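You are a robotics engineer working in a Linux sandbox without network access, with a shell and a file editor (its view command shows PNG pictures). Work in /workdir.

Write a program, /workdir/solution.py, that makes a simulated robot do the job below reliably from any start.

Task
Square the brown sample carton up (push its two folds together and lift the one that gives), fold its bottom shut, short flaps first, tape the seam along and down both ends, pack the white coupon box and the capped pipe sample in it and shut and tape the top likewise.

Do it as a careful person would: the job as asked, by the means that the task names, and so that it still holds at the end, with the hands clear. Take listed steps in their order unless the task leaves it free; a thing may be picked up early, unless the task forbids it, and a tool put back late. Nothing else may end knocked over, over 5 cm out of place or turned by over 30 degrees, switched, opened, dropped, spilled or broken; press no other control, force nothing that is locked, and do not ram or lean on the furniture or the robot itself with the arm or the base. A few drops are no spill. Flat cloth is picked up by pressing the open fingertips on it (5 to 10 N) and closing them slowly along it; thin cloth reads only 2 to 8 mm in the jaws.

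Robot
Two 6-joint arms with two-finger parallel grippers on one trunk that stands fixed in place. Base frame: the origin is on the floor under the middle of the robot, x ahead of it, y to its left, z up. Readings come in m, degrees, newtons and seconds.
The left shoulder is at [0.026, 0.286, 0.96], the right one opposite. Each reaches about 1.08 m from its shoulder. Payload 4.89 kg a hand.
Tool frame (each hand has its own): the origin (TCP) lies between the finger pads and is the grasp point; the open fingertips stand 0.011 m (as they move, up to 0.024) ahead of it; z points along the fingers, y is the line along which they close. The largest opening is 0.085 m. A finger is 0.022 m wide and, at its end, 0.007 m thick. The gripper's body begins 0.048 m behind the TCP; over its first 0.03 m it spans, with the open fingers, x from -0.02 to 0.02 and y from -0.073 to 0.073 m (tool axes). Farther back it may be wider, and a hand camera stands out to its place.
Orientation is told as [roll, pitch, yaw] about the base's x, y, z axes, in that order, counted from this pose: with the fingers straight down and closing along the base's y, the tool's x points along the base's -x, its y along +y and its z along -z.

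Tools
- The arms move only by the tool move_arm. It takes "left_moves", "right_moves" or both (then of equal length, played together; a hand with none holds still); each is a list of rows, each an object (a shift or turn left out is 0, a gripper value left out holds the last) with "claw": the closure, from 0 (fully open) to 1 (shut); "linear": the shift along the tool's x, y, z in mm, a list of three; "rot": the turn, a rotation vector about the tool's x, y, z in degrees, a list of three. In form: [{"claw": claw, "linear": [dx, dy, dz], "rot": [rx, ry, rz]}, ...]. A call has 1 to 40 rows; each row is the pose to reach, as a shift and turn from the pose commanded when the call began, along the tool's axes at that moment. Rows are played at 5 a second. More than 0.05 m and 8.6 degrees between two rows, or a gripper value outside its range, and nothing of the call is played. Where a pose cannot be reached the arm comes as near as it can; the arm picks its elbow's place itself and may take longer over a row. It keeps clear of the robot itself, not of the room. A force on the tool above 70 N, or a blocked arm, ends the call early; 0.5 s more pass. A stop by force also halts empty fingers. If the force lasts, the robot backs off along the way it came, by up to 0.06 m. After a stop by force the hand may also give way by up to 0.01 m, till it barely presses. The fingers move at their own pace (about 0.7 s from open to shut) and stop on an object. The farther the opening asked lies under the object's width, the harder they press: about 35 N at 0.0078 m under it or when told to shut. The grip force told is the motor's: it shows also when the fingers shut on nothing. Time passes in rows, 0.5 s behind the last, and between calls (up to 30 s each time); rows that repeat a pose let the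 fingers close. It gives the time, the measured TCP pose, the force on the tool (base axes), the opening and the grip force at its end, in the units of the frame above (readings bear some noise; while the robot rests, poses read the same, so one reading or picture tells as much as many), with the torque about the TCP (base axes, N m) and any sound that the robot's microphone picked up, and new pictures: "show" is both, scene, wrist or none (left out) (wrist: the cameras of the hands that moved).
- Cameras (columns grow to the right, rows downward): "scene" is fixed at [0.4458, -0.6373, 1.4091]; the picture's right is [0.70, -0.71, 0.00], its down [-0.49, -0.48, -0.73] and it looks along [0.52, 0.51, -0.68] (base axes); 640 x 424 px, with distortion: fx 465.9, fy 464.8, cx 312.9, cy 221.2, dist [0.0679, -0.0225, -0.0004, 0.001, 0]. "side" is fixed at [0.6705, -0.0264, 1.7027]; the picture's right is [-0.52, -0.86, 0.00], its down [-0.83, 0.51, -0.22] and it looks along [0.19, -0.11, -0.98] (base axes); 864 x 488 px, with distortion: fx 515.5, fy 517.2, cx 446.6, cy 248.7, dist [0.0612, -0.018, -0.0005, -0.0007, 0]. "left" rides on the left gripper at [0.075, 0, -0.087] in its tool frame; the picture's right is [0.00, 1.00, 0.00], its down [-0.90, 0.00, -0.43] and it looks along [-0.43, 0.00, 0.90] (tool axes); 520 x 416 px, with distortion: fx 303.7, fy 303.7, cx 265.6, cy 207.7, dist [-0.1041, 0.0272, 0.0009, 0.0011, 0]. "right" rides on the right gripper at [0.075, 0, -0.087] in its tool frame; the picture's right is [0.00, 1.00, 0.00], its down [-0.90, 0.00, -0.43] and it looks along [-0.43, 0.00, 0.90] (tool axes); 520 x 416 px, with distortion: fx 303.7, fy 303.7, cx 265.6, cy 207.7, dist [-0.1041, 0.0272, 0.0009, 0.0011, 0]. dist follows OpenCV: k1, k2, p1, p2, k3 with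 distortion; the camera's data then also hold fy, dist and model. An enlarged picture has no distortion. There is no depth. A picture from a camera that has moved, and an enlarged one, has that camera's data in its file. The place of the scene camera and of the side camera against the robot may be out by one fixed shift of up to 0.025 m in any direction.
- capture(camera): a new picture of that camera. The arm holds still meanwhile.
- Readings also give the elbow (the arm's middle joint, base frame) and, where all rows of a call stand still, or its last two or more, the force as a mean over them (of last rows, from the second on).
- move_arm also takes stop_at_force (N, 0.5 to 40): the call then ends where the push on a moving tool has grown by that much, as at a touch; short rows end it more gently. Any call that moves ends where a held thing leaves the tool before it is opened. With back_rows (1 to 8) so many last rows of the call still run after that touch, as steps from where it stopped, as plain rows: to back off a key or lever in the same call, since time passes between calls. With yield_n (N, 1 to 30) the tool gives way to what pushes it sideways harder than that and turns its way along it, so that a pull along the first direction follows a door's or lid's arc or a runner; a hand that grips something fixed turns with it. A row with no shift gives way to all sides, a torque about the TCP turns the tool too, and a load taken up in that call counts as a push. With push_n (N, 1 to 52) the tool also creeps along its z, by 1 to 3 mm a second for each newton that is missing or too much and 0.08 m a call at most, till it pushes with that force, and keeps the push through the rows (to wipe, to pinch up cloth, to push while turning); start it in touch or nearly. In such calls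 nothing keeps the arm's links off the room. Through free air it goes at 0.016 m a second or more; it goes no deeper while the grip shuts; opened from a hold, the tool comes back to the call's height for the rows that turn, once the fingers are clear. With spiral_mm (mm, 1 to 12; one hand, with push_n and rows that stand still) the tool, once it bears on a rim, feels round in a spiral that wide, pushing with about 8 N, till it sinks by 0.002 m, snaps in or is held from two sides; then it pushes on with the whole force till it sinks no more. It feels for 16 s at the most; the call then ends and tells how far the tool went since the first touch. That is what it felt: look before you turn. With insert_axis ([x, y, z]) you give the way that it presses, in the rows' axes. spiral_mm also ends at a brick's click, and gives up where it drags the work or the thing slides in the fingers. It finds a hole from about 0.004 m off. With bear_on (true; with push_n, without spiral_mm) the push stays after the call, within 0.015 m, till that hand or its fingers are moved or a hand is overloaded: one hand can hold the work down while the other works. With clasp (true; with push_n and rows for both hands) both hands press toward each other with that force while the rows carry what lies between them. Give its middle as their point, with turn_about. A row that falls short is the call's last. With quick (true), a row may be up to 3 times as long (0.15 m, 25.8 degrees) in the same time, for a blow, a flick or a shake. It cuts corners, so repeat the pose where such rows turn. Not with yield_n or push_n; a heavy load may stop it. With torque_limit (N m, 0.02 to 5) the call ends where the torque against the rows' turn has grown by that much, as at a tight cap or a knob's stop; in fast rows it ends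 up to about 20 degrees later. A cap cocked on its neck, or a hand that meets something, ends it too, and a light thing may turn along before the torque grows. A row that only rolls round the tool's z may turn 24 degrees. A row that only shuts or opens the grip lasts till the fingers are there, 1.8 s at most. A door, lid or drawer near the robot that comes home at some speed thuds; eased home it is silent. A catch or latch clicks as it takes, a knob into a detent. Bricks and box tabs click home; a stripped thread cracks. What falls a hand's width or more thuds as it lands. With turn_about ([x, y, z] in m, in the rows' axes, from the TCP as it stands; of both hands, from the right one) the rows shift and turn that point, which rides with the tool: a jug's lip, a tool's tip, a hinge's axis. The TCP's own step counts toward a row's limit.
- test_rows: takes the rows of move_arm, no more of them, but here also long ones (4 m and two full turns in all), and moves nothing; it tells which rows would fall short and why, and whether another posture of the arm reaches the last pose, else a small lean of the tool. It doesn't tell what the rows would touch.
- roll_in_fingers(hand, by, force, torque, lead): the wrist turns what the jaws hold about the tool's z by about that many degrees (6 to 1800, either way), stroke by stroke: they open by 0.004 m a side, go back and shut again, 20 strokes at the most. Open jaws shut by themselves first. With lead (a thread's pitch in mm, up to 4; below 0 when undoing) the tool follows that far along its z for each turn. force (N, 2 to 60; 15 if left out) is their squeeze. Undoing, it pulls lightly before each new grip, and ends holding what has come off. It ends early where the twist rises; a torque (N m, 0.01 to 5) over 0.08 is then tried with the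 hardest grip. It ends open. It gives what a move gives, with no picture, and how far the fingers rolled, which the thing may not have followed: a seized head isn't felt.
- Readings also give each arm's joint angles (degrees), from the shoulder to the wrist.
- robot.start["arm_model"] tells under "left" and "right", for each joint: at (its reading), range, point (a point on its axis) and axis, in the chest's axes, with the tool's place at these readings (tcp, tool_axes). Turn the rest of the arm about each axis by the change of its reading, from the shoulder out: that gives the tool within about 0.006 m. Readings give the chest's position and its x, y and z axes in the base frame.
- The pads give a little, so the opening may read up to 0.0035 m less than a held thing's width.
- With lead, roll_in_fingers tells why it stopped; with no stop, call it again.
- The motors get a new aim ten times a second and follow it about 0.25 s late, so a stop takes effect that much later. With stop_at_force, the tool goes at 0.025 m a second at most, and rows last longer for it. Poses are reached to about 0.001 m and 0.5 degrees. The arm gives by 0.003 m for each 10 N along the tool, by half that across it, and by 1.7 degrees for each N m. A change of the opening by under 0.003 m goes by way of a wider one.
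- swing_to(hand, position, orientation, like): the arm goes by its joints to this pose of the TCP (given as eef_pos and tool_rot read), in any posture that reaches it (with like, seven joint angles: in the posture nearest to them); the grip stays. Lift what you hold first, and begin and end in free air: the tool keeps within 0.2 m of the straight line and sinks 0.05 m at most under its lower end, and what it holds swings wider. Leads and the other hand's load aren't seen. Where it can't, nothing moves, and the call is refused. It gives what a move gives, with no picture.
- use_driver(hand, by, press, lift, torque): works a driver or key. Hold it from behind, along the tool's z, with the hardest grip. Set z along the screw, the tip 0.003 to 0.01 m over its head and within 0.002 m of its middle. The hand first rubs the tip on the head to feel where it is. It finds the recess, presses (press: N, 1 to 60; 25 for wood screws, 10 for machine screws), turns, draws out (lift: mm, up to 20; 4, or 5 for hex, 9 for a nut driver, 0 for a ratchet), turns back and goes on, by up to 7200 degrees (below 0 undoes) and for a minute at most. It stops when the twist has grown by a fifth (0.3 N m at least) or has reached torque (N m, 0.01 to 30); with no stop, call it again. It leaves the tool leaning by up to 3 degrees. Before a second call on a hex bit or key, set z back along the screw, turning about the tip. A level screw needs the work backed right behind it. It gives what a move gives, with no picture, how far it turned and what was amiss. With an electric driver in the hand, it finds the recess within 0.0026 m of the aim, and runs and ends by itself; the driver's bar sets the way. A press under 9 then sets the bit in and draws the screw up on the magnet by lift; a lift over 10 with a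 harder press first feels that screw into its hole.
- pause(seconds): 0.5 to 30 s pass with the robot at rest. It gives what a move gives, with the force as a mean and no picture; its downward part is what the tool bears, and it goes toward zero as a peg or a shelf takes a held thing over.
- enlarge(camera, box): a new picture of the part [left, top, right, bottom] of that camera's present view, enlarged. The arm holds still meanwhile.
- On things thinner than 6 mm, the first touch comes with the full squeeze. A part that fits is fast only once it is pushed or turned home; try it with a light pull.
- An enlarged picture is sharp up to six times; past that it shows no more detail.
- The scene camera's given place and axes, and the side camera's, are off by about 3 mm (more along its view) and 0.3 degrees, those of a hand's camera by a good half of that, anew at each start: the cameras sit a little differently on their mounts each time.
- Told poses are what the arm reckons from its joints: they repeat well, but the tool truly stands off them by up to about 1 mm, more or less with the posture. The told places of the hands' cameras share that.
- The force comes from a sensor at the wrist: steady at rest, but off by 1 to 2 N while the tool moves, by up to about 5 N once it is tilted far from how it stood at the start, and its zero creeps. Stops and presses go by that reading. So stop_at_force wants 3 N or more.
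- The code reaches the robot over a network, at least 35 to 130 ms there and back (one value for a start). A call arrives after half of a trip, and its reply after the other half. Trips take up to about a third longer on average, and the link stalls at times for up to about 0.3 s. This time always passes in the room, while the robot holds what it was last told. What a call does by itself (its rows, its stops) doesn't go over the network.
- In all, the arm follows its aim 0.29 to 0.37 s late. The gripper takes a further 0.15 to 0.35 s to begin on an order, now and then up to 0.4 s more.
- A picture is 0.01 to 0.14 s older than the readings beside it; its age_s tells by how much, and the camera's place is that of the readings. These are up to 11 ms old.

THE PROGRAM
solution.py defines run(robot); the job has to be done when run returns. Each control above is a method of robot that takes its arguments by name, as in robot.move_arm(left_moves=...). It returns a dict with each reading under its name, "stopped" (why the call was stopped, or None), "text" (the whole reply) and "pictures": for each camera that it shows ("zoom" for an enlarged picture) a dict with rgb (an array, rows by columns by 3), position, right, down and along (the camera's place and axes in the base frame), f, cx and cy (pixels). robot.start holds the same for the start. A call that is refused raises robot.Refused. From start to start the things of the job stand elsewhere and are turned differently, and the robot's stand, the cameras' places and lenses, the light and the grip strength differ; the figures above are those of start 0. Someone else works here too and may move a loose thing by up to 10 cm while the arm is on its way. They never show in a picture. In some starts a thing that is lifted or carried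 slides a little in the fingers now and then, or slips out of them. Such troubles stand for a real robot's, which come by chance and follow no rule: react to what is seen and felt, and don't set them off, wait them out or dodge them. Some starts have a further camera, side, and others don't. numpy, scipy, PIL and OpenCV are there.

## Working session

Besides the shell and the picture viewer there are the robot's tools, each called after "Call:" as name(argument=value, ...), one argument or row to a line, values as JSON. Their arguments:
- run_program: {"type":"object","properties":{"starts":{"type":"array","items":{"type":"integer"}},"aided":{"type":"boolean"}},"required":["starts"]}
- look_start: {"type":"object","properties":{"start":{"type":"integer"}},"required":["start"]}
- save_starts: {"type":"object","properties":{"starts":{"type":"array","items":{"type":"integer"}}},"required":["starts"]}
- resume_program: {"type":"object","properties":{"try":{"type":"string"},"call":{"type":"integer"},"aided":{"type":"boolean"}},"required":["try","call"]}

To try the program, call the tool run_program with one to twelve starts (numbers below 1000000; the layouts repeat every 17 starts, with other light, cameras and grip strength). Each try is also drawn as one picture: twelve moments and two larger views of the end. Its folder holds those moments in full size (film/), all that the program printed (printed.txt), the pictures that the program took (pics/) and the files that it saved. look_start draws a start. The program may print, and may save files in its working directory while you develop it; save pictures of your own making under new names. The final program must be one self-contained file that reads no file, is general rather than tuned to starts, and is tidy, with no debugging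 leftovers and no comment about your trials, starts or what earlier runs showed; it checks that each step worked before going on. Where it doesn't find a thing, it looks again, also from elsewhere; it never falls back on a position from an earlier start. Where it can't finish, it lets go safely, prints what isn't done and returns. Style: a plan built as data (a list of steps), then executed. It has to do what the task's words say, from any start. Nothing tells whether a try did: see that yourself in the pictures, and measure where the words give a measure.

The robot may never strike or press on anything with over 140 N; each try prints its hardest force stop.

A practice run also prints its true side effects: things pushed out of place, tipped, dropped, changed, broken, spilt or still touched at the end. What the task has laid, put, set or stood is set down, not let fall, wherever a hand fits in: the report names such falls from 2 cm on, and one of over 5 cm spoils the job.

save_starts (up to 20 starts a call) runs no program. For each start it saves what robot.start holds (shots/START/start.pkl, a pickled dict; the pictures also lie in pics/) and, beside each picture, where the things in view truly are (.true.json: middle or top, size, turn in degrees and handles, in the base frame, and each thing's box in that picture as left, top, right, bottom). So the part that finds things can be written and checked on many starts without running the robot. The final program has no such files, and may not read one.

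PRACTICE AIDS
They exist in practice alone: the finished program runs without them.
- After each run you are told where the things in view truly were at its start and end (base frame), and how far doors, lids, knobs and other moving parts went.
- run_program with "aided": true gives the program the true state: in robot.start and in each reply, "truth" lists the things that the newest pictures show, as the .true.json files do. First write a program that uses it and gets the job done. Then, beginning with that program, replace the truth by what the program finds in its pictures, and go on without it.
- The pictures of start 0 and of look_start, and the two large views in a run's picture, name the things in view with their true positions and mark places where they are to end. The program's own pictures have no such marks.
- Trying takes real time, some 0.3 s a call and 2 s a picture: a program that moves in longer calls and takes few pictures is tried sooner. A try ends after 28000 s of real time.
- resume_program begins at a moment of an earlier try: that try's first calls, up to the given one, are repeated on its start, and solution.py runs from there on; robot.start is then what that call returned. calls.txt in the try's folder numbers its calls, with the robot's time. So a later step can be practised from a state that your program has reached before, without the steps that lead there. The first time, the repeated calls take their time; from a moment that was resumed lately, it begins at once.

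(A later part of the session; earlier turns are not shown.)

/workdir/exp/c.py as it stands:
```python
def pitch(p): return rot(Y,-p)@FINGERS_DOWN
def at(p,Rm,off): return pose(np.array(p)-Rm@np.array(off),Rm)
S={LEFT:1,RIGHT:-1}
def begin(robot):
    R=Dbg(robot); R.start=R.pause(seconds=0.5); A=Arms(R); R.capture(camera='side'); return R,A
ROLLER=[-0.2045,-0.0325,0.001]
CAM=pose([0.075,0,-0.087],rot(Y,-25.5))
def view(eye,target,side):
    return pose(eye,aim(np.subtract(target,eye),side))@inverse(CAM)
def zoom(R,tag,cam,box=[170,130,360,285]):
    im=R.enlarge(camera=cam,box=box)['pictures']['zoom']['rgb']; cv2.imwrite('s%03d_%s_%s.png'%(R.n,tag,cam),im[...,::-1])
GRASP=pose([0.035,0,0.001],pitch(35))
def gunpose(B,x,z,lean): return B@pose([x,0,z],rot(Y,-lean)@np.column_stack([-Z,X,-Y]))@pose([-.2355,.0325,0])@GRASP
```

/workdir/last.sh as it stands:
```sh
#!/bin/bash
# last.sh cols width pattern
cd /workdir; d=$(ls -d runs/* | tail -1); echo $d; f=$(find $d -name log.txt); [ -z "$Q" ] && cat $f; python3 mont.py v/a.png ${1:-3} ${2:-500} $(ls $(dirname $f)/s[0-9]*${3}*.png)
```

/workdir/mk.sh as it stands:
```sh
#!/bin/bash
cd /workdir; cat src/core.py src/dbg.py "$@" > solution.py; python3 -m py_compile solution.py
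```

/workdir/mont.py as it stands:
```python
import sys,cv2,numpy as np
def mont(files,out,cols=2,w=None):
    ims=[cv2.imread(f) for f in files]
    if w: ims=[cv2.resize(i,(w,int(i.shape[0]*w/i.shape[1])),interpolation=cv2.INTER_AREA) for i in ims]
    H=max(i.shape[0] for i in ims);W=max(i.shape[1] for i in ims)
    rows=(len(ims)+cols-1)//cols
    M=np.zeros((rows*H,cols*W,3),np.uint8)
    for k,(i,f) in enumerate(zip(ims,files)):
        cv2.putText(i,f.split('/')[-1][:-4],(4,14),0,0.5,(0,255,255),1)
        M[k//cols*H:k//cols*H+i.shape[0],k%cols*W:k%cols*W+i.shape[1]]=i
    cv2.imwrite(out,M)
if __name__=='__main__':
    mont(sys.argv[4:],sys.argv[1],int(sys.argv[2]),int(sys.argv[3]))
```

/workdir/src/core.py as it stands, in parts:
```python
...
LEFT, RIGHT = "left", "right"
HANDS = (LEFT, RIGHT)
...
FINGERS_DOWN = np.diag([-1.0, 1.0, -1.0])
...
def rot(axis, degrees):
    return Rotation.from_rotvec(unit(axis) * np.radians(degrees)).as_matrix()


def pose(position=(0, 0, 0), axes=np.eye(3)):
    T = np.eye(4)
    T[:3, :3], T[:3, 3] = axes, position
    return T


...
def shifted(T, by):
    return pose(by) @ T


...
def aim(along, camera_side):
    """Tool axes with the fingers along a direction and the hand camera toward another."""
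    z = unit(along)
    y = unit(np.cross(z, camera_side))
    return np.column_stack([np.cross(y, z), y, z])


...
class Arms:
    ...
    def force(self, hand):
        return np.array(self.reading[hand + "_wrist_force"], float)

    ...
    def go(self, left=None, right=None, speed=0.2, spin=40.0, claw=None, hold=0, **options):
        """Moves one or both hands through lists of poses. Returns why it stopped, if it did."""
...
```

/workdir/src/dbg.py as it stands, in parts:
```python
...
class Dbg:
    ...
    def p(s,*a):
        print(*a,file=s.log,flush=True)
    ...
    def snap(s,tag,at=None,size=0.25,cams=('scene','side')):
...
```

Call:
resume_program(
  try="015_start4",
  call=121,
  aided=true,
)

```text
start 4: the program ran to its end; ended at 296 s after 36 calls; force stops 0; side effects: sample carton front bottom is still touched; tape gun is still touched; picture: runs/016_start4/film.png
truly, at the start (base frame, m): brown sample carton middle [0.857, -0.057, 0.742], turned -83.0 degrees; white coupon box middle [0.998, 0.248, 0.756], turned -28.0 degrees; brown sample carton inside top [0.813, -0.062, 0.818], turned -83.0 degrees; capped pipe sample middle [0.815, 0.23, 0.762], turned -21.0 degrees; brown sample carton front bottom flap middle [0.769, -0.067, 0.742], turned to 0.0 degrees (shut 90.0, open 0.0); brown sample carton left bottom flap middle [0.768, -0.032, 0.748], turned to 0.0 degrees (shut 90.0, open 0.0); brown sample carton back bottom flap middle [0.787, -0.216, 0.751], turned to 0.0 degrees (shut 90.0, open 0.0); brown sample carton right bottom flap middle [0.795, -0.25, 0.744], turned to -0.0 degrees (shut 90.0, open 0.0); brown sample carton left wall middle [0.853, -0.022, 0.748], turned to 2.0 degrees (shut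 90.0, open 0.0); brown sample carton back wall middle [0.875, -0.205, 0.751], turned to 178.0 degrees (shut 90.0, open 0.0)
truly, at the end (base frame, m): brown sample carton middle [0.741, 0.048, 0.866], turned -178.0 degrees; white coupon box middle [0.998, 0.248, 0.756], turned -28.0 degrees; brown sample carton inside top [0.744, -0.028, 0.911], turned -178.0 degrees; capped pipe sample middle [0.815, 0.23, 0.762], turned -21.0 degrees; brown sample carton front bottom flap middle [0.742, 0.01, 0.917], turned to 90.5 degrees (shut 90.0, open 0.0); brown sample carton left bottom flap middle [0.815, -0.024, 0.908], turned to 98.3 degrees (shut 90.0, open 0.0); red tape gun middle [0.577, -0.033, 1.018], turned 0.0 degrees; brown sample carton back bottom flap middle [0.74, -0.067, 0.917], turned to 90.3 degrees (shut 90.0, open 0.0); brown sample carton left wall middle [0.853, -0.024, 0.866], turned to 88.0 degrees (shut 90.0, open 0.0); brown sample carton right bottom flap middle [0.668, -0.032, 0.91], turned to 95.2 degrees (shut 90.0, open 0.0); brown sample carton back wall middle [0.742, -0.105, 0.866], turned to 92.0 degrees (shut 90.0, open 0.0); brown sample carton front top flap middle [0.741, 0.048, 0.778], turned to 1.2 degrees (shut 90.0, open 0.0); brown sample carton right wall middle [0.63, -0.033, 0.866], turned to 88.0 degrees (shut 90.0, open 0.0); brown sample carton left top flap middle [0.853, -0.024, 0.782], turned to 0.0 degrees (shut 90.0, open 0.0); brown sample carton back top flap middle [0.742, -0.105, 0.778], turned to 0.5 degrees (shut 90.0, open 0.0); brown sample carton right top flap middle [0.63, -0.032, 0.782], turned to -0.0 degrees (shut 90.0, open 0.0)
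truly, parts that move: brown sample carton front bottom flap turns from 90 (shut) to 0 (open) degrees: 0 at the start, -0.2 to 90.6 on the way, 90.5 at the end; brown sample carton left bottom flap turns from 90 (shut) to 0 (open) degrees: 0 at the start, 0 to 98.6 on the way, 98.3 at the end; brown sample carton back bottom flap turns from 90 (shut) to 0 (open) degrees: 0 at the start, 0 to 90.5 on the way, 90.3 at the end; brown sample carton right bottom flap turns from 90 (shut) to 0 (open) degrees: -0 at the start, -0 to 95.5 on the way, 95.2 at the end; brown sample carton left wall turns from 90 (shut) to 0 (open) degrees: 2 at the start, 2 to 89.3 on the way, 88 at the end; brown sample carton back wall turns from 90 (shut) to 0 (open) degrees: 178 at the start, 90.7 to 178 on the way, 92 at the end; brown sample carton right wall turns from 90 (shut) to 0 (open) degrees: 89.3 at the start, 87.6 to 89.3 on the way, 88 at the end; brown sample carton left top flap turns from 90 (shut) to 0 (open) degrees: 0 at the start, 0 to 0 on the way, 0 at the end
```

```bash
cd /workdir; ./last.sh 3 450
```

```text
runs/016_start4
#1 pause L[700,250,1049] F[0.2,-1.5,-0.4] o0.0 R[794,-232,1170] F[-0.3,1.5,-4.2] o22.0 W=87.6 bb=48 fb=48 ft=1 lb=98 rb=95 C[741,48,866] y-179 t90
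#3  L[679,-31,1004] F[0.3,-0.4,0.0] o85.2 R[794,-232,1170] F[-0.4,1.7,-4.2] o22.0 W=87.6 bb=48 fb=48 ft=1 lb=98 rb=95 C[741,48,866] y-179 t90
#4  L[679,-31,935] F[0.2,-1.8,10.1] o86.4 W=87.6 bb=87 fb=88 ft=2 lb=98 rb=95 C[740,49,866] y-179 t90
#5  L[679,-31,934] F[-0.9,-1.4,9.6] o86.4 R[888,-26,1071] F[-0.4,1.4,-3.5] o22.0 W=87.7 bb=88 fb=89 ft=2 lb=98 rb=95 C[740,49,866] y-179 t90
#6  L[679,-31,934] F[-0.7,-1.1,9.8] o86.4 R[869,-27,1071] F[1.8,1.8,-4.2] o22.0 W=87.7 bb=88 fb=89 ft=2 lb=98 rb=95 C[740,49,866] y-179 t90
#7  L[679,-31,934] F[-0.7,-0.9,9.8] o86.4 R[867,-28,1072] F[2.5,1.9,-3.7] o22.0 W=87.7 bb=88 fb=89 ft=2 lb=98 rb=95 C[740,49,866] y-179 t90
#8  L[679,-31,934] F[-0.4,-0.2,9.5] o86.4 R[864,-28,1072] F[4.3,1.7,-3.7] o22.0 | heard: rip W=87.8 bb=88 fb=89 ft=2 lb=98 rb=95 C[740,49,866] y-179 t90
#9  L[679,-31,934] F[-0.5,0.1,9.5] o86.4 R[864,-27,1118] F[3.6,1.5,-4.1] o22.0 | heard: rip, rip W=87.9 bb=88 fb=89 ft=2 lb=98 rb=95 C[740,49,866] y-179 t90
#10  L[679,-31,933] F[-1.0,-0.9,8.1] o86.4 R[857,-27,1131] F[0.7,1.6,-2.1] o22.0 W=87.9 bb=89 fb=91 ft=2 lb=98 rb=95 C[740,49,866] y-179 t90
#11  L[680,-31,933] F[0.5,-0.7,7.3] o86.0 R[823,-28,1132] F[-0.3,1.6,-0.4] o22.0 | heard: rip W=87.9 bb=90 fb=91 ft=1 lb=98 rb=95 C[740,49,866] y-179 t90
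#12  L[680,-31,933] F[0.5,-0.2,6.6] o86.0 R[764,-30,1132] F[0.4,1.6,-0.3] o22.0 | heard: rip, rip W=87.9 bb=90 fb=91 ft=1 lb=98 rb=95 C[740,49,866] y-179 t90
  snap t2 #14 W=87.9 bb=90 fb=91 ft=1 lb=98 rb=95 C[740,49,866] y-179 t90
#15  L[680,-31,938] F[1.4,0.3,-0.4] o85.2 | heard: rip stopped in row 3 (left hand): the held thing left the tool; the commanded pose is now the measured one W=87.9 bb=90 fb=91 ft=1 lb=98 rb=95 C[740,49,866] y-179 t90
#16  L[778,123,984] F[0.6,-1.9,-0.7] o85.2 W=87.9 bb=90 fb=90 ft=1 lb=98 rb=95 C[740,49,866] y-179 t90
#17  R[591,-34,1110] F[1.1,2.0,0.5] o22.0 | heard: rip, rip, rip W=87.9 bb=90 fb=90 ft=1 lb=98 rb=95 C[740,49,866] y-179 t90
#18  R[502,-35,1080] F[1.5,1.0,-0.1] o22.0 | heard: rip, rip W=87.9 bb=90 fb=90 ft=1 lb=98 rb=95 C[740,49,866] y-179 t90
#19  L[778,23,939] F[0.1,-2.0,-0.7] o85.2 W=87.9 bb=90 fb=90 ft=1 lb=98 rb=95 C[740,49,866] y-179 t90
#20  L[778,23,934] F[-0.7,-2.2,7.7] o85.2 W=87.9 bb=90 fb=90 ft=1 lb=98 rb=95 C[740,49,866] y-179 t90
#21  L[778,23,934] F[0.8,-2.3,7.1] o85.2 R[482,-36,1072] F[-7.6,1.6,9.6] o22.0 W=87.9 bb=90 fb=90 ft=1 lb=98 rb=95 C[740,49,866] y-179 t90
#22  L[778,23,934] F[0.7,-1.9,7.0] o85.6 R[485,-36,1050] F[-1.2,1.2,-4.7] o22.0 W=87.9 bb=90 fb=90 ft=1 lb=98 rb=95 C[741,49,866] y-178 t90
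#23  L[778,23,934] F[0.8,-1.8,6.7] o85.6 R[485,-35,1036] F[-1.4,1.5,-4.5] o22.0 W=87.9 bb=90 fb=90 ft=1 lb=98 rb=95 C[741,49,866] y-178 t90
#24  L[778,23,934] F[0.8,-1.9,6.6] o85.6 R[485,-35,1020] F[-0.1,1.8,-4.0] o22.0 W=87.9 bb=90 fb=90 ft=1 lb=98 rb=95 C[741,49,866] y-178 t90
  snap t5 #27 W=87.9 bb=90 fb=90 ft=1 lb=98 rb=95 C[741,49,866] y-178 t90
#28  L[778,23,934] F[0.9,-2.9,6.7] o85.6 R[499,-35,1031] F[-2.0,1.4,-4.2] o22.0 W=87.9 bb=90 fb=90 ft=1 lb=98 rb=95 C[741,49,866] y-178 t90
45 [-0.12, 0.7, 0.0]
#29  L[778,23,933] F[0.8,-2.8,7.0] o85.6 R[513,-34,1042] F[-3.1,1.6,-4.4] o22.0 | heard: snap W=87.9 bb=90 fb=90 ft=1 lb=98 rb=95 C[741,49,866] y-178 t90
40 [-0.1, 0.66, -0.12]
#30  L[779,23,933] F[1.6,-3.1,7.3] o85.6 R[524,-34,1049] F[-3.6,1.6,-4.0] o22.0 W=87.9 bb=90 fb=90 ft=1 lb=98 rb=95 C[741,48,866] y-178 t90
36 [-0.16, 0.8, -0.11]
#31  L[779,23,933] F[1.7,-3.0,7.3] o85.6 R[536,-34,1054] F[-3.9,2.5,-4.0] o22.0 W=87.9 bb=90 fb=90 ft=1 lb=98 rb=95 C[741,48,866] y-178 t90
32 [-0.12, 0.66, -0.18]
#32  L[779,23,933] F[2.0,-2.5,6.9] o85.6 R[547,-34,1060] F[-5.2,2.0,-1.9] o22.0 W=87.9 bb=90 fb=90 ft=1 lb=98 rb=95 C[741,48,866] y-178 t90
28 [-0.16, 0.67, -0.16]
#33  L[779,23,933] F[2.2,-2.3,6.6] o85.6 R[558,-34,1066] F[-6.2,1.6,1.7] o22.0 W=88.0 bb=90 fb=90 ft=1 lb=98 rb=95 C[741,48,866] y-178 t90
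24 [-0.33, 0.8, -0.06]
  snap t6 #34 W=88.0 bb=90 fb=90 ft=1 lb=98 rb=95 C[741,48,866] y-178 t90
#35  L[779,23,933] F[1.2,-1.8,6.6] o85.6 R[538,-34,1064] F[0.5,2.1,-4.0] o22.0 W=88.0 bb=90 fb=90 ft=1 lb=98 rb=95 C[741,48,866] y-178 t90
  snap t6 #36 W=88.0 bb=90 fb=90 ft=1 lb=98 rb=95 C[741,48,866] y-178 t90
```

View /workdir/v/a.png

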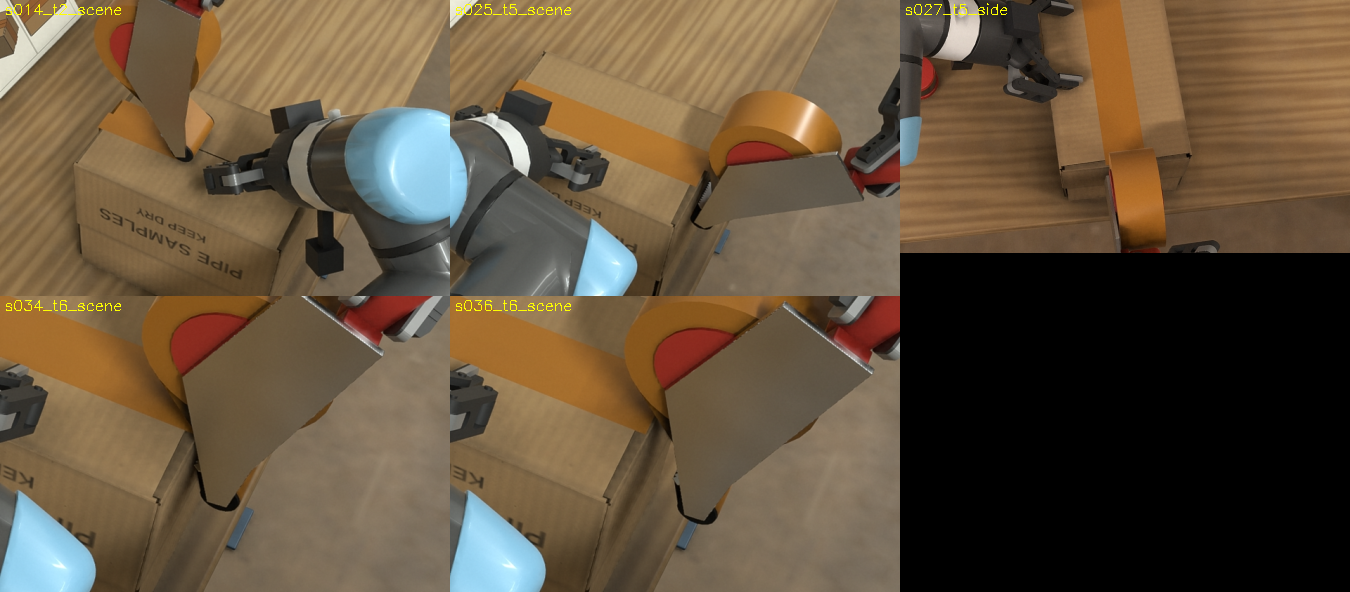

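```bash
cd /workdir; cat > exp/e12.py <<'E'
def run(robot):
    R,A=begin(robot)
    B=pose([0.7393,-0.029,0.918],rot(Z,1.3))
    def gun(x,z,l): return gunpose(B,x,z,l)
    A.go(right=gun(-0.107,0.009,55),speed=0.04,spin=15,hold=3)
    for a in np.radians([0,15,30,45,60,75,90]):
        A.go(right=gun(-0.1135-0.010*np.sin(a),0.010*np.cos(a)-0.004*np.sin(a),55),speed=0.02,hold=3)
    A.go(right=gun(-0.1235,-0.01,55),speed=0.02,hold=3)
    x=-0.1235
    while A.force(RIGHT)[0]>-4 and x<-0.114:
        x+=0.001; A.go(right=gun(x,-0.01,55),speed=0.02,hold=3)
    for z in (-0.02,-0.03,-0.04,-0.05,-0.06):
        A.go(right=gun(x,z,55),speed=0.02,hold=3)
    for l in (50,46,43,40,37):
        A.go(right=gun(x,-0.06,l),speed=0.03,hold=3)
        R.p(l,A.reading['right_moment'])
        if 'snap' in A.reading['text']: break
    A.go(right=gun(-0.16,-0.06,45),speed=0.03,hold=3)
    A.go(left=shifted(A.told[LEFT],Z*0.02));A.go(left=shifted(A.told[LEFT],Z*0.05))
    A.go(right=[gun(-0.16,0.05,30),shifted(gun(-0.05,0.05,20),-Y*0.25)])
    A.go(left=[pose([0.6,0.2,1.05],pitch(30)),view([0.42,0.05,0.92],[0.63,-0.03,0.9],-Z)])
    zoom(R,'a','left',[130,100,390,308])
    A.go(left=[pose([0.6,0.2,1.05],pitch(30)),view([0.95,0.17,1.02],[0.85,-0.03,0.9],[1,0.3,0])])
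    zoom(R,'a','left',[130,100,390,308])
    R.snap('g',[0.69,-0.28,1.0],0.08)
E
./mk.sh exp/c.py exp/e12.py
```

```text
(no output)
```

Call:
resume_program(
  try="016_start4",
  call=141,
  aided=true,
)

```text
start 4: the program ran to its end; ended at 337 s after 40 calls; force stops 0; side effects: tape gun is still touched; picture: runs/017_start4/film.png
truly, at the start (base frame, m): brown sample carton middle [0.857, -0.057, 0.742], turned -83.0 degrees; white coupon box middle [0.998, 0.248, 0.756], turned -28.0 degrees; brown sample carton inside top [0.813, -0.062, 0.818], turned -83.0 degrees; capped pipe sample middle [0.815, 0.23, 0.762], turned -21.0 degrees; brown sample carton front bottom flap middle [0.769, -0.067, 0.742], turned to 0.0 degrees (shut 90.0, open 0.0); brown sample carton left bottom flap middle [0.768, -0.032, 0.748], turned to 0.0 degrees (shut 90.0, open 0.0); brown sample carton back bottom flap middle [0.787, -0.216, 0.751], turned to 0.0 degrees (shut 90.0, open 0.0); brown sample carton right bottom flap middle [0.795, -0.25, 0.744], turned to -0.0 degrees (shut 90.0, open 0.0); brown sample carton left wall middle [0.853, -0.022, 0.748], turned to 2.0 degrees (shut 90.0, open 0.0); brown sample carton back wall middle [0.875, -0.205, 0.751], turned to 178.0 degrees (shut 90.0, open 0.0)
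truly, at the end (base frame, m): brown sample carton middle [0.741, 0.049, 0.866], turned -178.0 degrees; white coupon box middle [0.998, 0.248, 0.756], turned -28.0 degrees; brown sample carton inside top [0.744, -0.028, 0.911], turned -178.0 degrees; capped pipe sample middle [0.815, 0.23, 0.762], turned -21.0 degrees; red tape gun middle [0.689, -0.28, 1.113], turned 1.0 degrees; brown sample carton left bottom flap middle [0.816, -0.024, 0.908], turned to 98.3 degrees (shut 90.0, open 0.0); brown sample carton left wall middle [0.853, -0.024, 0.866], turned to 88.0 degrees (shut 90.0, open 0.0); brown sample carton front bottom flap middle [0.743, 0.011, 0.917], turned to 90.5 degrees (shut 90.0, open 0.0); brown sample carton back bottom flap middle [0.74, -0.067, 0.917], turned to 90.1 degrees (shut 90.0, open 0.0); brown sample carton left top flap middle [0.853, -0.024, 0.782], turned to 0.0 degrees (shut 90.0, open 0.0); brown sample carton front top flap middle [0.741, 0.048, 0.778], turned to 1.6 degrees (shut 90.0, open 0.0); brown sample carton right bottom flap middle [0.668, -0.032, 0.91], turned to 95.2 degrees (shut 90.0, open 0.0); brown sample carton back wall middle [0.742, -0.105, 0.866], turned to 92.0 degrees (shut 90.0, open 0.0); brown sample carton right wall middle [0.63, -0.032, 0.866], turned to 88.0 degrees (shut 90.0, open 0.0); brown sample carton back top flap middle [0.742, -0.105, 0.778], turned to 0.5 degrees (shut 90.0, open 0.0); brown sample carton right top flap middle [0.63, -0.032, 0.782], turned to -0.0 degrees (shut 90.0, open 0.0)
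truly, parts that move: brown sample carton front bottom flap turns from 90 (shut) to 0 (open) degrees: 0 at the start, 0 to 90.6 on the way, 90.5 at the end; brown sample carton left bottom flap turns from 90 (shut) to 0 (open) degrees: 0 at the start, 0 to 98.4 on the way, 98.3 at the end; brown sample carton back bottom flap turns from 90 (shut) to 0 (open) degrees: 0 at the start, 0 to 90.5 on the way, 90.1 at the end; brown sample carton right bottom flap turns from 90 (shut) to 0 (open) degrees: -0 at the start, -0 to 95.3 on the way, 95.2 at the end; brown sample carton left wall turns from 90 (shut) to 0 (open) degrees: 2 at the start, 2 to 88 on the way, 88 at the end; brown sample carton back wall turns from 90 (shut) to 0 (open) degrees: 178 at the start, 92 to 178 on the way, 92 at the end; brown sample carton front top flap turns from 90 (shut) to 0 (open) degrees: 1 at the start, 1 to 1.6 on the way, 1.6 at the end; brown sample carton right wall turns from 90 (shut) to 0 (open) degrees: 87.6 at the start, 87.6 to 88 on the way, 88 at the end
```

```bash
cd /workdir; ./last.sh 2 600
```

```text
runs/017_start4
#1 pause L[778,23,933] F[-0.8,-2.3,7.6] o85.2 R[501,-35,1080] F[1.4,1.6,-0.1] o22.0 W=87.9 bb=90 fb=90 ft=1 lb=98 rb=95 C[740,49,866] y-179 t90
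#3  L[778,23,933] F[-1.0,-2.2,7.6] o85.2 R[487,-36,1069] F[0.7,0.6,2.5] o22.0 W=87.9 bb=90 fb=90 ft=1 lb=98 rb=95 C[740,49,866] y-179 t90
#4  L[778,23,933] F[0.2,-2.3,7.3] o85.2 R[479,-35,1068] F[-4.2,1.2,-1.0] o22.0 W=87.9 bb=90 fb=90 ft=1 lb=98 rb=95 C[740,49,866] y-179 t90
#5  L[778,23,933] F[-0.3,-1.9,7.6] o85.2 R[477,-36,1067] F[-0.6,1.4,-4.0] o22.0 W=87.9 bb=90 fb=90 ft=1 lb=98 rb=95 C[740,49,866] y-179 t90
#6  L[778,23,933] F[-0.2,-2.1,7.2] o85.2 R[476,-36,1066] F[0.5,1.1,-4.5] o22.0 W=87.9 bb=90 fb=90 ft=1 lb=98 rb=95 C[740,49,866] y-179 t90
#7  L[778,23,933] F[-0.3,-2.3,7.1] o85.2 R[473,-36,1063] F[0.4,2.1,-3.5] o22.0 W=87.9 bb=90 fb=90 ft=1 lb=98 rb=95 C[740,49,866] y-179 t90
#8  L[778,23,933] F[-0.4,-2.5,7.1] o85.2 R[471,-36,1060] F[0.6,1.5,-4.6] o22.0 W=87.9 bb=90 fb=90 ft=1 lb=98 rb=95 C[740,49,866] y-179 t90
#9  L[778,23,933] F[-0.3,-2.8,7.2] o85.2 R[470,-36,1057] F[1.0,1.3,-4.2] o22.0 W=87.9 bb=90 fb=90 ft=1 lb=98 rb=95 C[740,49,866] y-179 t90
#10  L[778,23,933] F[-0.6,-2.5,7.0] o85.2 R[470,-36,1054] F[1.0,1.5,-3.9] o22.0 W=87.9 bb=90 fb=90 ft=1 lb=98 rb=95 C[740,49,866] y-179 t90
#11  L[778,23,933] F[-0.3,-2.9,7.3] o85.2 R[470,-36,1049] F[0.9,1.8,-3.5] o22.0 W=87.9 bb=90 fb=90 ft=1 lb=98 rb=95 C[740,49,866] y-179 t90
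#12  L[778,23,933] F[-0.2,-2.7,7.4] o85.2 R[470,-36,1048] F[0.3,1.9,-4.0] o22.0 W=87.9 bb=90 fb=90 ft=1 lb=98 rb=95 C[740,49,866] y-179 t90
#13  L[778,23,933] F[-0.1,-2.4,7.2] o85.2 R[472,-36,1048] F[-0.9,2.0,-4.2] o22.0 W=87.9 bb=90 fb=90 ft=1 lb=98 rb=95 C[740,49,866] y-179 t90
#14  L[778,23,933] F[0.1,-2.2,7.2] o85.2 R[473,-36,1048] F[-1.3,1.9,-4.3] o22.0 W=87.9 bb=90 fb=90 ft=1 lb=98 rb=95 C[740,49,866] y-179 t90
#15  L[778,23,934] F[0.3,-2.5,6.8] o85.2 R[473,-36,1048] F[-1.9,1.6,-4.0] o22.0 W=87.9 bb=90 fb=90 ft=1 lb=98 rb=95 C[740,49,866] y-179 t90
#16  L[778,23,934] F[1.2,-2.2,6.7] o85.2 R[474,-36,1048] F[-2.9,1.9,-4.1] o22.0 W=87.9 bb=90 fb=90 ft=1 lb=98 rb=95 C[740,48,866] y-179 t90
#17  L[778,23,934] F[1.3,-2.2,6.6] o85.2 R[475,-36,1048] F[-3.6,2.1,-3.9] o22.0 | heard: rip W=87.9 bb=90 fb=90 ft=1 lb=98 rb=95 C[740,48,866] y-178 t90
#18  L[779,23,934] F[1.6,-2.1,6.2] o85.2 R[476,-36,1048] F[-3.2,2.5,-4.7] o22.0 W=87.9 bb=90 fb=90 ft=1 lb=98 rb=95 C[740,48,866] y-178 t90
#19  L[779,23,934] F[2.1,-2.2,6.2] o85.6 R[477,-36,1048] F[-3.3,2.1,-4.8] o22.0 W=87.9 bb=90 fb=90 ft=1 lb=98 rb=95 C[741,48,866] y-178 t90
#20  L[779,23,934] F[2.1,-2.1,6.3] o85.6 R[478,-36,1048] F[-4.8,1.9,-4.8] o22.0 W=87.9 bb=90 fb=90 ft=1 lb=98 rb=95 C[741,49,866] y-178 t90
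#21  L[779,23,934] F[2.3,-2.3,6.5] o85.6 R[479,-36,1038] F[-3.4,1.2,-3.6] o22.0 | heard: rip W=88.0 bb=90 fb=90 ft=2 lb=98 rb=95 C[741,49,866] y-178 t90
#22  L[779,23,934] F[2.0,-2.5,6.2] o85.6 R[478,-36,1028] F[-3.6,1.7,-3.4] o22.0 W=88.0 bb=90 fb=90 ft=2 lb=98 rb=95 C[741,49,866] y-178 t90
#23  L[779,23,934] F[1.8,-2.6,6.2] o85.6 R[478,-36,1018] F[-3.5,1.3,-3.9] o22.0 | heard: rip W=88.0 bb=90 fb=90 ft=2 lb=98 rb=95 C[741,49,866] y-178 t90
#24  L[779,23,934] F[1.7,-2.2,6.3] o85.6 R[478,-36,1008] F[-3.8,1.5,-3.5] o22.0 W=88.0 bb=90 fb=90 ft=2 lb=98 rb=95 C[741,49,866] y-178 t90
#25  L[779,23,934] F[1.9,-2.3,5.5] o85.6 R[478,-36,998] F[-3.3,1.8,-4.3] o22.0 W=88.0 bb=90 fb=90 ft=2 lb=98 rb=95 C[741,49,866] y-178 t90
#26  L[779,23,934] F[1.3,-1.6,5.6] o85.6 R[491,-35,1010] F[-2.3,1.3,-5.1] o22.0 W=88.0 bb=90 fb=90 ft=2 lb=98 rb=95 C[741,49,866] y-178 t90
50 [-0.04, 0.72, -0.02]
#27  L[779,23,934] F[1.3,-2.1,5.6] o85.6 R[502,-35,1019] F[-2.3,1.7,-4.1] o22.0 W=88.0 bb=90 fb=90 ft=2 lb=98 rb=95 C[741,49,866] y-178 t90
46 [-0.15, 0.72, -0.04]
#28  L[779,23,934] F[1.4,-2.1,5.3] o85.6 R[510,-35,1025] F[-4.0,2.3,-3.5] o22.0 | heard: snap W=88.0 bb=90 fb=90 ft=2 lb=98 rb=95 C[741,49,866] y-178 t90
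43 [-0.14, 0.66, -0.12]
#29  L[779,23,934] F[1.4,-1.9,5.8] o85.6 R[460,-36,1022] F[0.9,1.1,-4.8] o22.0 W=88.0 bb=90 fb=90 ft=2 lb=98 rb=95 C[741,49,866] y-178 t90
#30  L[778,23,949] F[0.8,-1.7,-0.8] o85.2 R[460,-36,1022] F[0.4,1.9,-4.8] o22.0 W=88.0 bb=90 fb=90 ft=2 lb=98 rb=95 C[741,49,866] y-178 t90
#31  L[778,23,1000] F[0.2,-0.9,-1.4] o85.2 R[460,-36,1022] F[0.4,1.6,-4.7] o22.0 W=88.0 bb=90 fb=90 ft=2 lb=98 rb=95 C[741,49,866] y-178 t90
#32  R[654,-282,1163] F[-0.3,2.3,-4.0] o22.0 W=88.0 bb=90 fb=90 ft=2 lb=98 rb=95 C[741,49,866] y-178 t90
#33  L[525,10,937] F[1.0,-1.1,-0.4] o85.2 R[654,-282,1162] F[-0.2,1.2,-4.4] o22.0 W=88.0 bb=90 fb=90 ft=2 lb=98 rb=95 C[741,49,866] y-178 t90
#35  L[879,90,975] F[-0.5,-2.1,-0.7] o85.2 R[654,-282,1162] F[-0.5,1.4,-4.2] o22.0 W=88.0 bb=90 fb=90 ft=2 lb=98 rb=95 C[741,49,866] y-178 t90
  snap g #40 W=88.0 bb=90 fb=90 ft=2 lb=98 rb=95 C[741,49,866] y-178 t90
```

View /workdir/v/a.png

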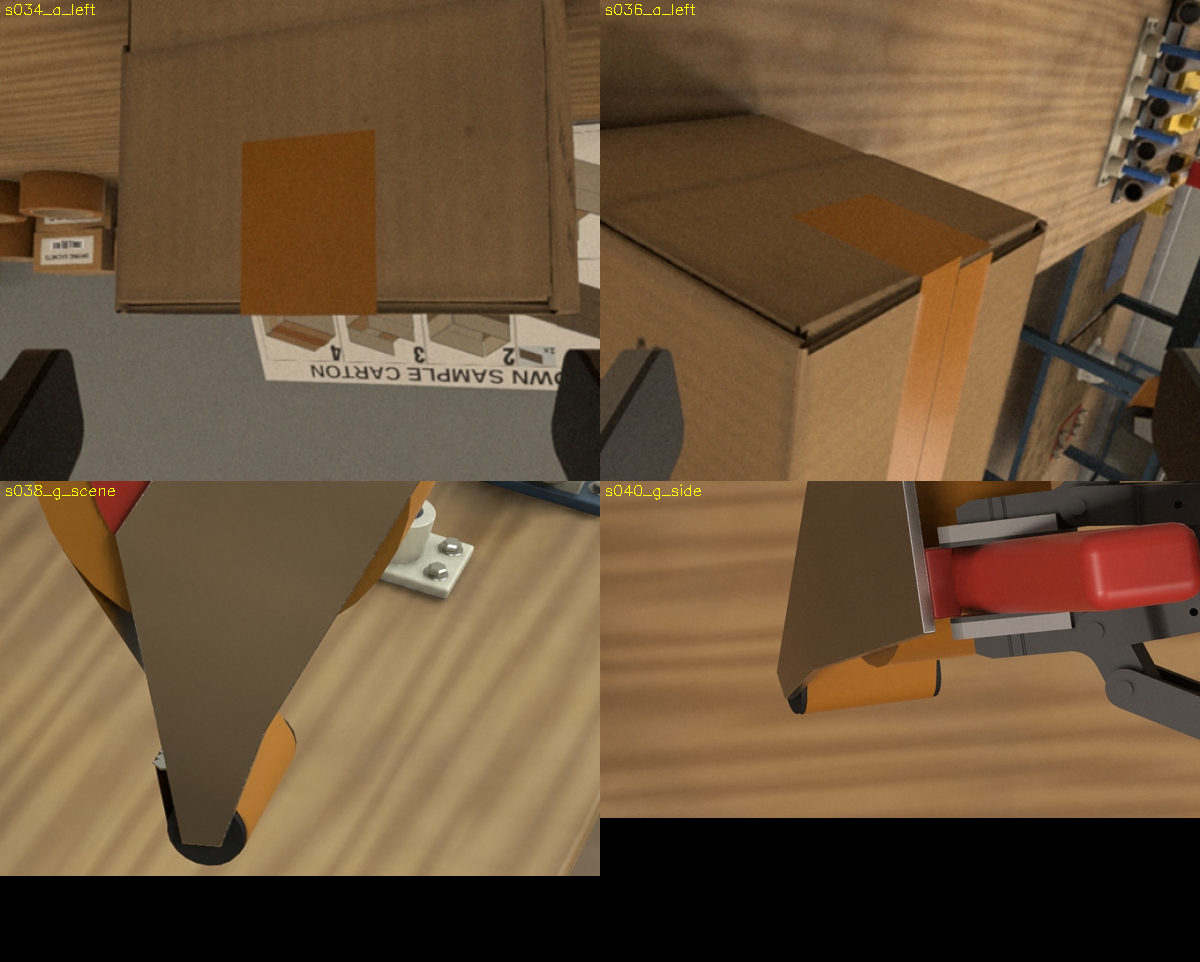

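```bash
cd /workdir
cat > exp/e13.py <<'E'
def run(robot):
    R,A=begin(robot)
    G=pose([0.749,-0.392,0.769],rot(Z,-12)); T=G@GRASP
    A.go(right=shifted(T,Z*0.25),left=pose([0.7,0.25,1.05],aim([0,-0.5,-1],Y)))
    A.go(right=shifted(T,Z*0.01)); A.go(right=shifted(T,-Z*0.005),speed=0.01,stop_at_force=4)
    A.go(claw={RIGHT:0.3},hold=2); A.go(right=shifted(T,Z*0.2))
    R.capture(camera='side'); R.p(R.truth['red tape gun'])
    # hand outline
    A.go(right=pose([0.55,-0.25,1.0],FINGERS_DOWN),left=[pose([0.6,0.25,1.1],aim([0,-0.5,-1],Y))],claw={RIGHT:0.3})
    A.go(left=view([0.55,0.25,1.07],[0.55,-0.25,1.07],-Z))
    zoom(R,'hand','left',[180,140,350,276])
    A.go(right=pose([0.55,-0.25,1.0],aim(-Z,Y)))
    zoom(R,'hand','left',[180,140,350,276])
    A.go(right=[pose([0.55,-0.25,1.0],FINGERS_DOWN),pose([0.55,-0.25,1.0],aim(-Z,-Y))],claw={RIGHT:1})
    zoom(R,'hand','left',[180,140,350,276])
    K=pose([0.7415,-0.028,0.866],rot(Z,2)@rot(Y,180))
    corners=np.array([[x,0,z] for x in(-.1136,.1136) for z in(-.0523,.1255)])
    def placed(a,lift):
        Rm=rot(Y,a); return pose([0.745,-0.03,0.74+lift-(corners@Rm.T)[:,2].min()],Rm)
    for a0 in (180,270):
        g={}
        for h in HANDS:
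            Rm=rot(Y,-a0)@rot(Y,-60)@rot(X,-S[h]*42)@aim(-Z,S[h]*Y)
            g[h]=lambda d,h=h,Rm=Rm: at([0,S[h]*(0.0786+d),0.01],Rm,[-0.011,0,0.019])
        A.go(**{h:[shifted(K@g[h](0.03),Z*0.12),K@g[h](0.03),K@g[h](0.004)] for h in HANDS},claw={LEFT:0.35,RIGHT:0.35})
        A.go(**{h:K@g[h](0) for h in HANDS},speed=0.02,hold=3)
        A.go(**{h:K@g[h](-0.004) for h in HANDS},speed=0.02,hold=3)
        R.snap('c',[0.74,-0.03,0.85],0.25,cams=['scene'])
        A.go(**{h:[placed(a0+a,0.008)@g[h](-0.004) for a in range(0,91,5)] for h in HANDS},speed=0.1,spin=25,hold=3)
        K=placed(a0+90,0)
        A.go(**{h:K@g[h](-0.004) for h in HANDS},speed=0.02,hold=3)
        R.snap('c',[0.74,-0.03,0.85],0.25,cams=['scene'])
        while A.go(**{h:K@g[h](0.03) for h in HANDS},speed=0.05): pass
        A.go(**{h:shifted(A.told[h],Z*0.1) for h in HANDS})
    R.capture(camera='side')
E
./mk.sh exp/c.py exp/e13.py
```

```text
(no output)
```

Call:
resume_program(
  try="017_start4",
  call=181,
  aided=true,
)

```text
start 4: the program ran to its end; ended at 401 s after 36 calls; force stops 0; side effects: none; picture: runs/018_start4/film.png
truly, at the start (base frame, m): brown sample carton middle [0.857, -0.057, 0.742], turned -83.0 degrees; white coupon box middle [0.998, 0.248, 0.756], turned -28.0 degrees; brown sample carton inside top [0.813, -0.062, 0.818], turned -83.0 degrees; capped pipe sample middle [0.815, 0.23, 0.762], turned -21.0 degrees; brown sample carton front bottom flap middle [0.769, -0.067, 0.742], turned to 0.0 degrees (shut 90.0, open 0.0); brown sample carton left bottom flap middle [0.768, -0.032, 0.748], turned to 0.0 degrees (shut 90.0, open 0.0); brown sample carton back bottom flap middle [0.787, -0.216, 0.751], turned to 0.0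 degrees (shut 90.0, open 0.0); brown sample carton right bottom flap middle [0.795, -0.25, 0.744], turned to -0.0 degrees (shut 90.0, open 0.0); brown sample carton left wall middle [0.853, -0.022, 0.748], turned to 2.0 degrees (shut 90.0, open 0.0); brown sample carton back wall middle [0.875, -0.205, 0.751], turned to 178.0 degrees (shut 90.0, open 0.0)
truly, at the end (base frame, m): brown sample carton middle [0.745, 0.047, 0.792], turned -1.0 degrees; white coupon box middle [0.998, 0.248, 0.756], turned -28.0 degrees; brown sample carton inside top [0.743, -0.03, 0.748], turned -1.0 degrees; capped pipe sample middle [0.815, 0.23, 0.762], turned -21.0 degrees; brown sample carton back top flap middle [0.747, -0.106, 0.881], turned to 0.5 degrees (shut 90.0, open 0.0); brown sample carton front top flap middle [0.745, 0.046, 0.881], turned to 1.5 degrees (shut 90.0, open 0.0); brown sample carton back wall middle [0.747, -0.107, 0.792], turned to 92.0 degrees (shut 90.0, open 0.0); brown sample carton right top flap middle [0.858, -0.031, 0.877], turned to -0.0 degrees (shut 90.0, open 0.0); brown sample carton left top flap middle [0.634, -0.028, 0.877], turned to 0.1 degrees (shut 90.0, open 0.0); brown sample carton back bottom flap middle [0.748, -0.068, 0.742], turned to 90.0 degrees (shut 90.0, open 0.0); brown sample carton front bottom flap middle [0.744, 0.009, 0.742], turned to 90.5 degrees (shut 90.0, open 0.0); brown sample carton right wall middle [0.858, -0.032, 0.792], turned to 88.0 degrees (shut 90.0, open 0.0); brown sample carton left wall middle [0.634, -0.028, 0.792], turned to 88.0 degrees (shut 90.0, open 0.0); brown sample carton right bottom flap middle [0.819, -0.032, 0.747], turned to 92.3 degrees (shut 90.0, open 0.0); brown sample carton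 left bottom flap middle [0.672, -0.027, 0.749], turned to 95.3 degrees (shut 90.0, open 0.0); red tape gun middle [0.843, -0.395, 0.769], turned -13.0 degrees
truly, parts that move: brown sample carton front bottom flap turns from 90 (shut) to 0 (open) degrees: 0 at the start, 0 to 90.5 on the way, 90.5 at the end; brown sample carton left bottom flap turns from 90 (shut) to 0 (open) degrees: 0 at the start, 0 to 98.4 on the way, 95.3 at the end; brown sample carton back bottom flap turns from 90 (shut) to 0 (open) degrees: 0 at the start, 0 to 90.5 on the way, 90 at the end; brown sample carton right bottom flap turns from 90 (shut) to 0 (open) degrees: -0 at the start, -0 to 95.3 on the way, 92.3 at the end; brown sample carton left wall turns from 90 (shut) to 0 (open) degrees: 2 at the start, 2 to 88 on the way, 88 at the end; brown sample carton back wall turns from 90 (shut) to 0 (open) degrees: 178 at the start, 92 to 178 on the way, 92 at the end; brown sample carton front top flap turns from 90 (shut) to 0 (open) degrees: 1.3 at the start, 1.3 to 1.6 on the way, 1.5 at the end; brown sample carton right wall turns from 90 (shut) to 0 (open) degrees: 87.9 at the start, 87.9 to 88 on the way, 88 at the end
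```

```bash
cd /workdir; ./last.sh 4 450
```

```text
runs/018_start4
#1 pause L[879,90,975] F[-0.2,-2.1,-1.5] o85.2 R[654,-282,1162] F[-0.1,1.7,-4.1] o22.0 W=88.0 bb=90 fb=90 ft=2 lb=98 rb=95 C[741,49,866] y-178 t90
#3  L[700,250,1050] F[0.8,-1.2,-0.8] o85.2 R[783,-400,1020] F[1.6,-0.6,-4.6] o22.0 W=88.0 bb=90 fb=90 ft=2 lb=98 rb=95 C[741,49,866] y-178 t90
#4  R[782,-400,780] F[1.8,-1.0,-4.6] o22.0 W=88.0 bb=90 fb=90 ft=2 lb=98 rb=95 C[741,49,866] y-178 t90
#5  R[782,-400,769] F[1.8,-0.8,-2.4] o22.0 | stopped in row 8 (right hand): touch W=88.0 bb=90 fb=90 ft=2 lb=98 rb=95 C[741,49,866] y-178 t90
#6  R[782,-400,768] F[1.2,-0.7,0.2] o59.6 W=88.0 bb=90 fb=90 ft=2 lb=98 rb=95 C[741,49,866] y-178 t90
#7  R[783,-400,969] F[1.8,-0.9,-0.8] o59.6 W=88.0 bb=90 fb=90 ft=2 lb=98 rb=95 C[741,49,866] y-178 t90
{'name': 'red tape gun', 'centre': [0.843, -0.395, 0.769], 'size': [0.307, 0.125, 0.058], 'yaw': -13.0, 'tilt': 0, 'foot_top_z': [0.74, 0.798], 'handles': [[0.748, -0.392, 0.769]]}
#9  L[600,250,1100] F[0.9,-1.4,-0.2] o85.2 R[550,-250,1000] F[0.6,-0.4,0.4] o59.6 W=88.0 bb=90 fb=90 ft=2 lb=98 rb=95 C[741,49,866] y-178 t90
#10  L[549,140,1101] F[-1.0,-2.4,-1.0] o85.2 W=88.0 bb=90 fb=90 ft=2 lb=98 rb=95 C[741,49,866] y-178 t90
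#12  R[551,-250,1000] F[-0.2,-0.2,0.2] o59.6 W=88.0 bb=90 fb=90 ft=2 lb=98 rb=95 C[741,49,866] y-178 t90
#14  R[551,-250,1000] F[-0.4,0.2,-0.1] o0.0 W=88.0 bb=90 fb=90 ft=2 lb=98 rb=95 C[741,49,866] y-178 t90
#15  R[551,-250,1000] F[0.2,-0.4,-0.1] o0.0 W=88.0 bb=90 fb=90 ft=2 lb=98 rb=95 C[741,49,866] y-178 t90
#17  L[732,76,860] F[1.0,-1.5,0.1] o55.2 R[739,-131,858] F[1.4,1.0,-0.9] o55.6 W=88.0 bb=90 fb=90 ft=2 lb=98 rb=95 C[741,49,866] y-178 t90
#18  L[732,72,860] F[0.6,0.6,-0.8] o55.2 R[739,-128,859] F[1.3,-0.9,-1.4] o55.6 W=88.0 bb=90 fb=90 ft=2 lb=98 rb=95 C[741,49,867] y-178 t90
#19  L[733,72,860] F[0.4,10.1,-1.4] o55.6 R[739,-128,859] F[1.7,-9.8,-1.1] o56.0 W=88.0 bb=90 fb=90 ft=2 lb=98 rb=95 C[742,49,867] y-178 t90
  snap c #21 W=88.0 bb=90 fb=90 ft=2 lb=98 rb=95 C[742,49,867] y-178 t90
#22  L[739,70,868] F[0.6,9.5,-0.9] o55.6 R[739,-130,867] F[-2.4,-10.0,0.8] o56.0 W=88.0 bb=90 fb=90 ft=2 lb=97 rb=94 C[746,47,859] y-97 t91
#23  L[739,70,862] F[1.7,8.2,2.8] o56.0 R[739,-130,860] F[-3.1,-11.4,3.0] o56.4 W=88.0 bb=90 fb=90 ft=2 lb=97 rb=94 C[746,47,854] y-89 t91
  snap c #24 W=88.0 bb=90 fb=90 ft=2 lb=97 rb=94 C[746,47,854] y-89 t91
#25  L[738,100,860] F[-0.4,-3.5,-0.1] o55.2 R[738,-159,859] F[-1.6,2.1,-0.2] o55.6 W=88.0 bb=90 fb=90 ft=2 lb=97 rb=94 C[746,47,854] y-90 t92
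#26  L[738,100,960] F[0.1,-2.4,-1.3] o55.2 R[739,-159,960] F[-1.4,1.5,0.3] o55.6 W=88.0 bb=90 fb=90 ft=2 lb=97 rb=94 C[746,47,854] y-90 t92
#27  L[729,73,857] F[0.0,-1.3,-0.6] o55.2 R[729,-134,856] F[1.2,1.0,-0.9] o55.6 W=88.0 bb=90 fb=90 ft=2 lb=97 rb=94 C[746,47,854] y-90 t92
#28  L[729,71,857] F[-0.3,1.4,-0.4] o55.6 R[729,-131,856] F[1.9,-1.7,-1.1] o55.6 W=88.0 bb=90 fb=90 ft=2 lb=97 rb=94 C[746,47,854] y-90 t92
#29  L[729,70,857] F[-1.1,9.3,-1.0] o56.0 R[729,-130,858] F[2.9,-9.6,1.2] o56.4 W=88.0 bb=90 fb=90 ft=2 lb=97 rb=94 C[746,47,854] y-91 t91
  snap c #30 W=88.0 bb=90 fb=90 ft=2 lb=97 rb=94 C[746,47,854] y-91 t91
#31  L[748,70,817] F[-2.2,9.1,1.1] o56.0 R[749,-130,816] F[0.8,-10.4,-1.7] o56.0 W=88.0 bb=90 fb=90 ft=2 lb=95 rb=92 C[744,47,800] y-1 t91
#32  L[749,70,810] F[-3.4,8.8,0.6] o56.0 R[750,-130,809] F[0.5,-10.1,1.5] o56.0 W=88.0 bb=90 fb=90 ft=2 lb=95 rb=92 C[744,47,793] y-1 t90
  snap c #33 W=88.0 bb=90 fb=90 ft=2 lb=95 rb=92 C[744,47,793] y-1 t90
#34  L[748,100,809] F[-0.9,-3.3,-1.1] o55.2 R[748,-159,808] F[-1.6,1.8,0.5] o55.6 W=88.0 bb=90 fb=90 ft=2 lb=95 rb=92 C[745,47,792] y-1 t90
#35  L[748,100,909] F[-0.4,-1.9,-1.1] o55.2 R[749,-159,908] F[-1.4,1.0,-0.5] o55.6 W=88.0 bb=90 fb=90 ft=2 lb=95 rb=92 C[745,47,792] y-1 t90
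```

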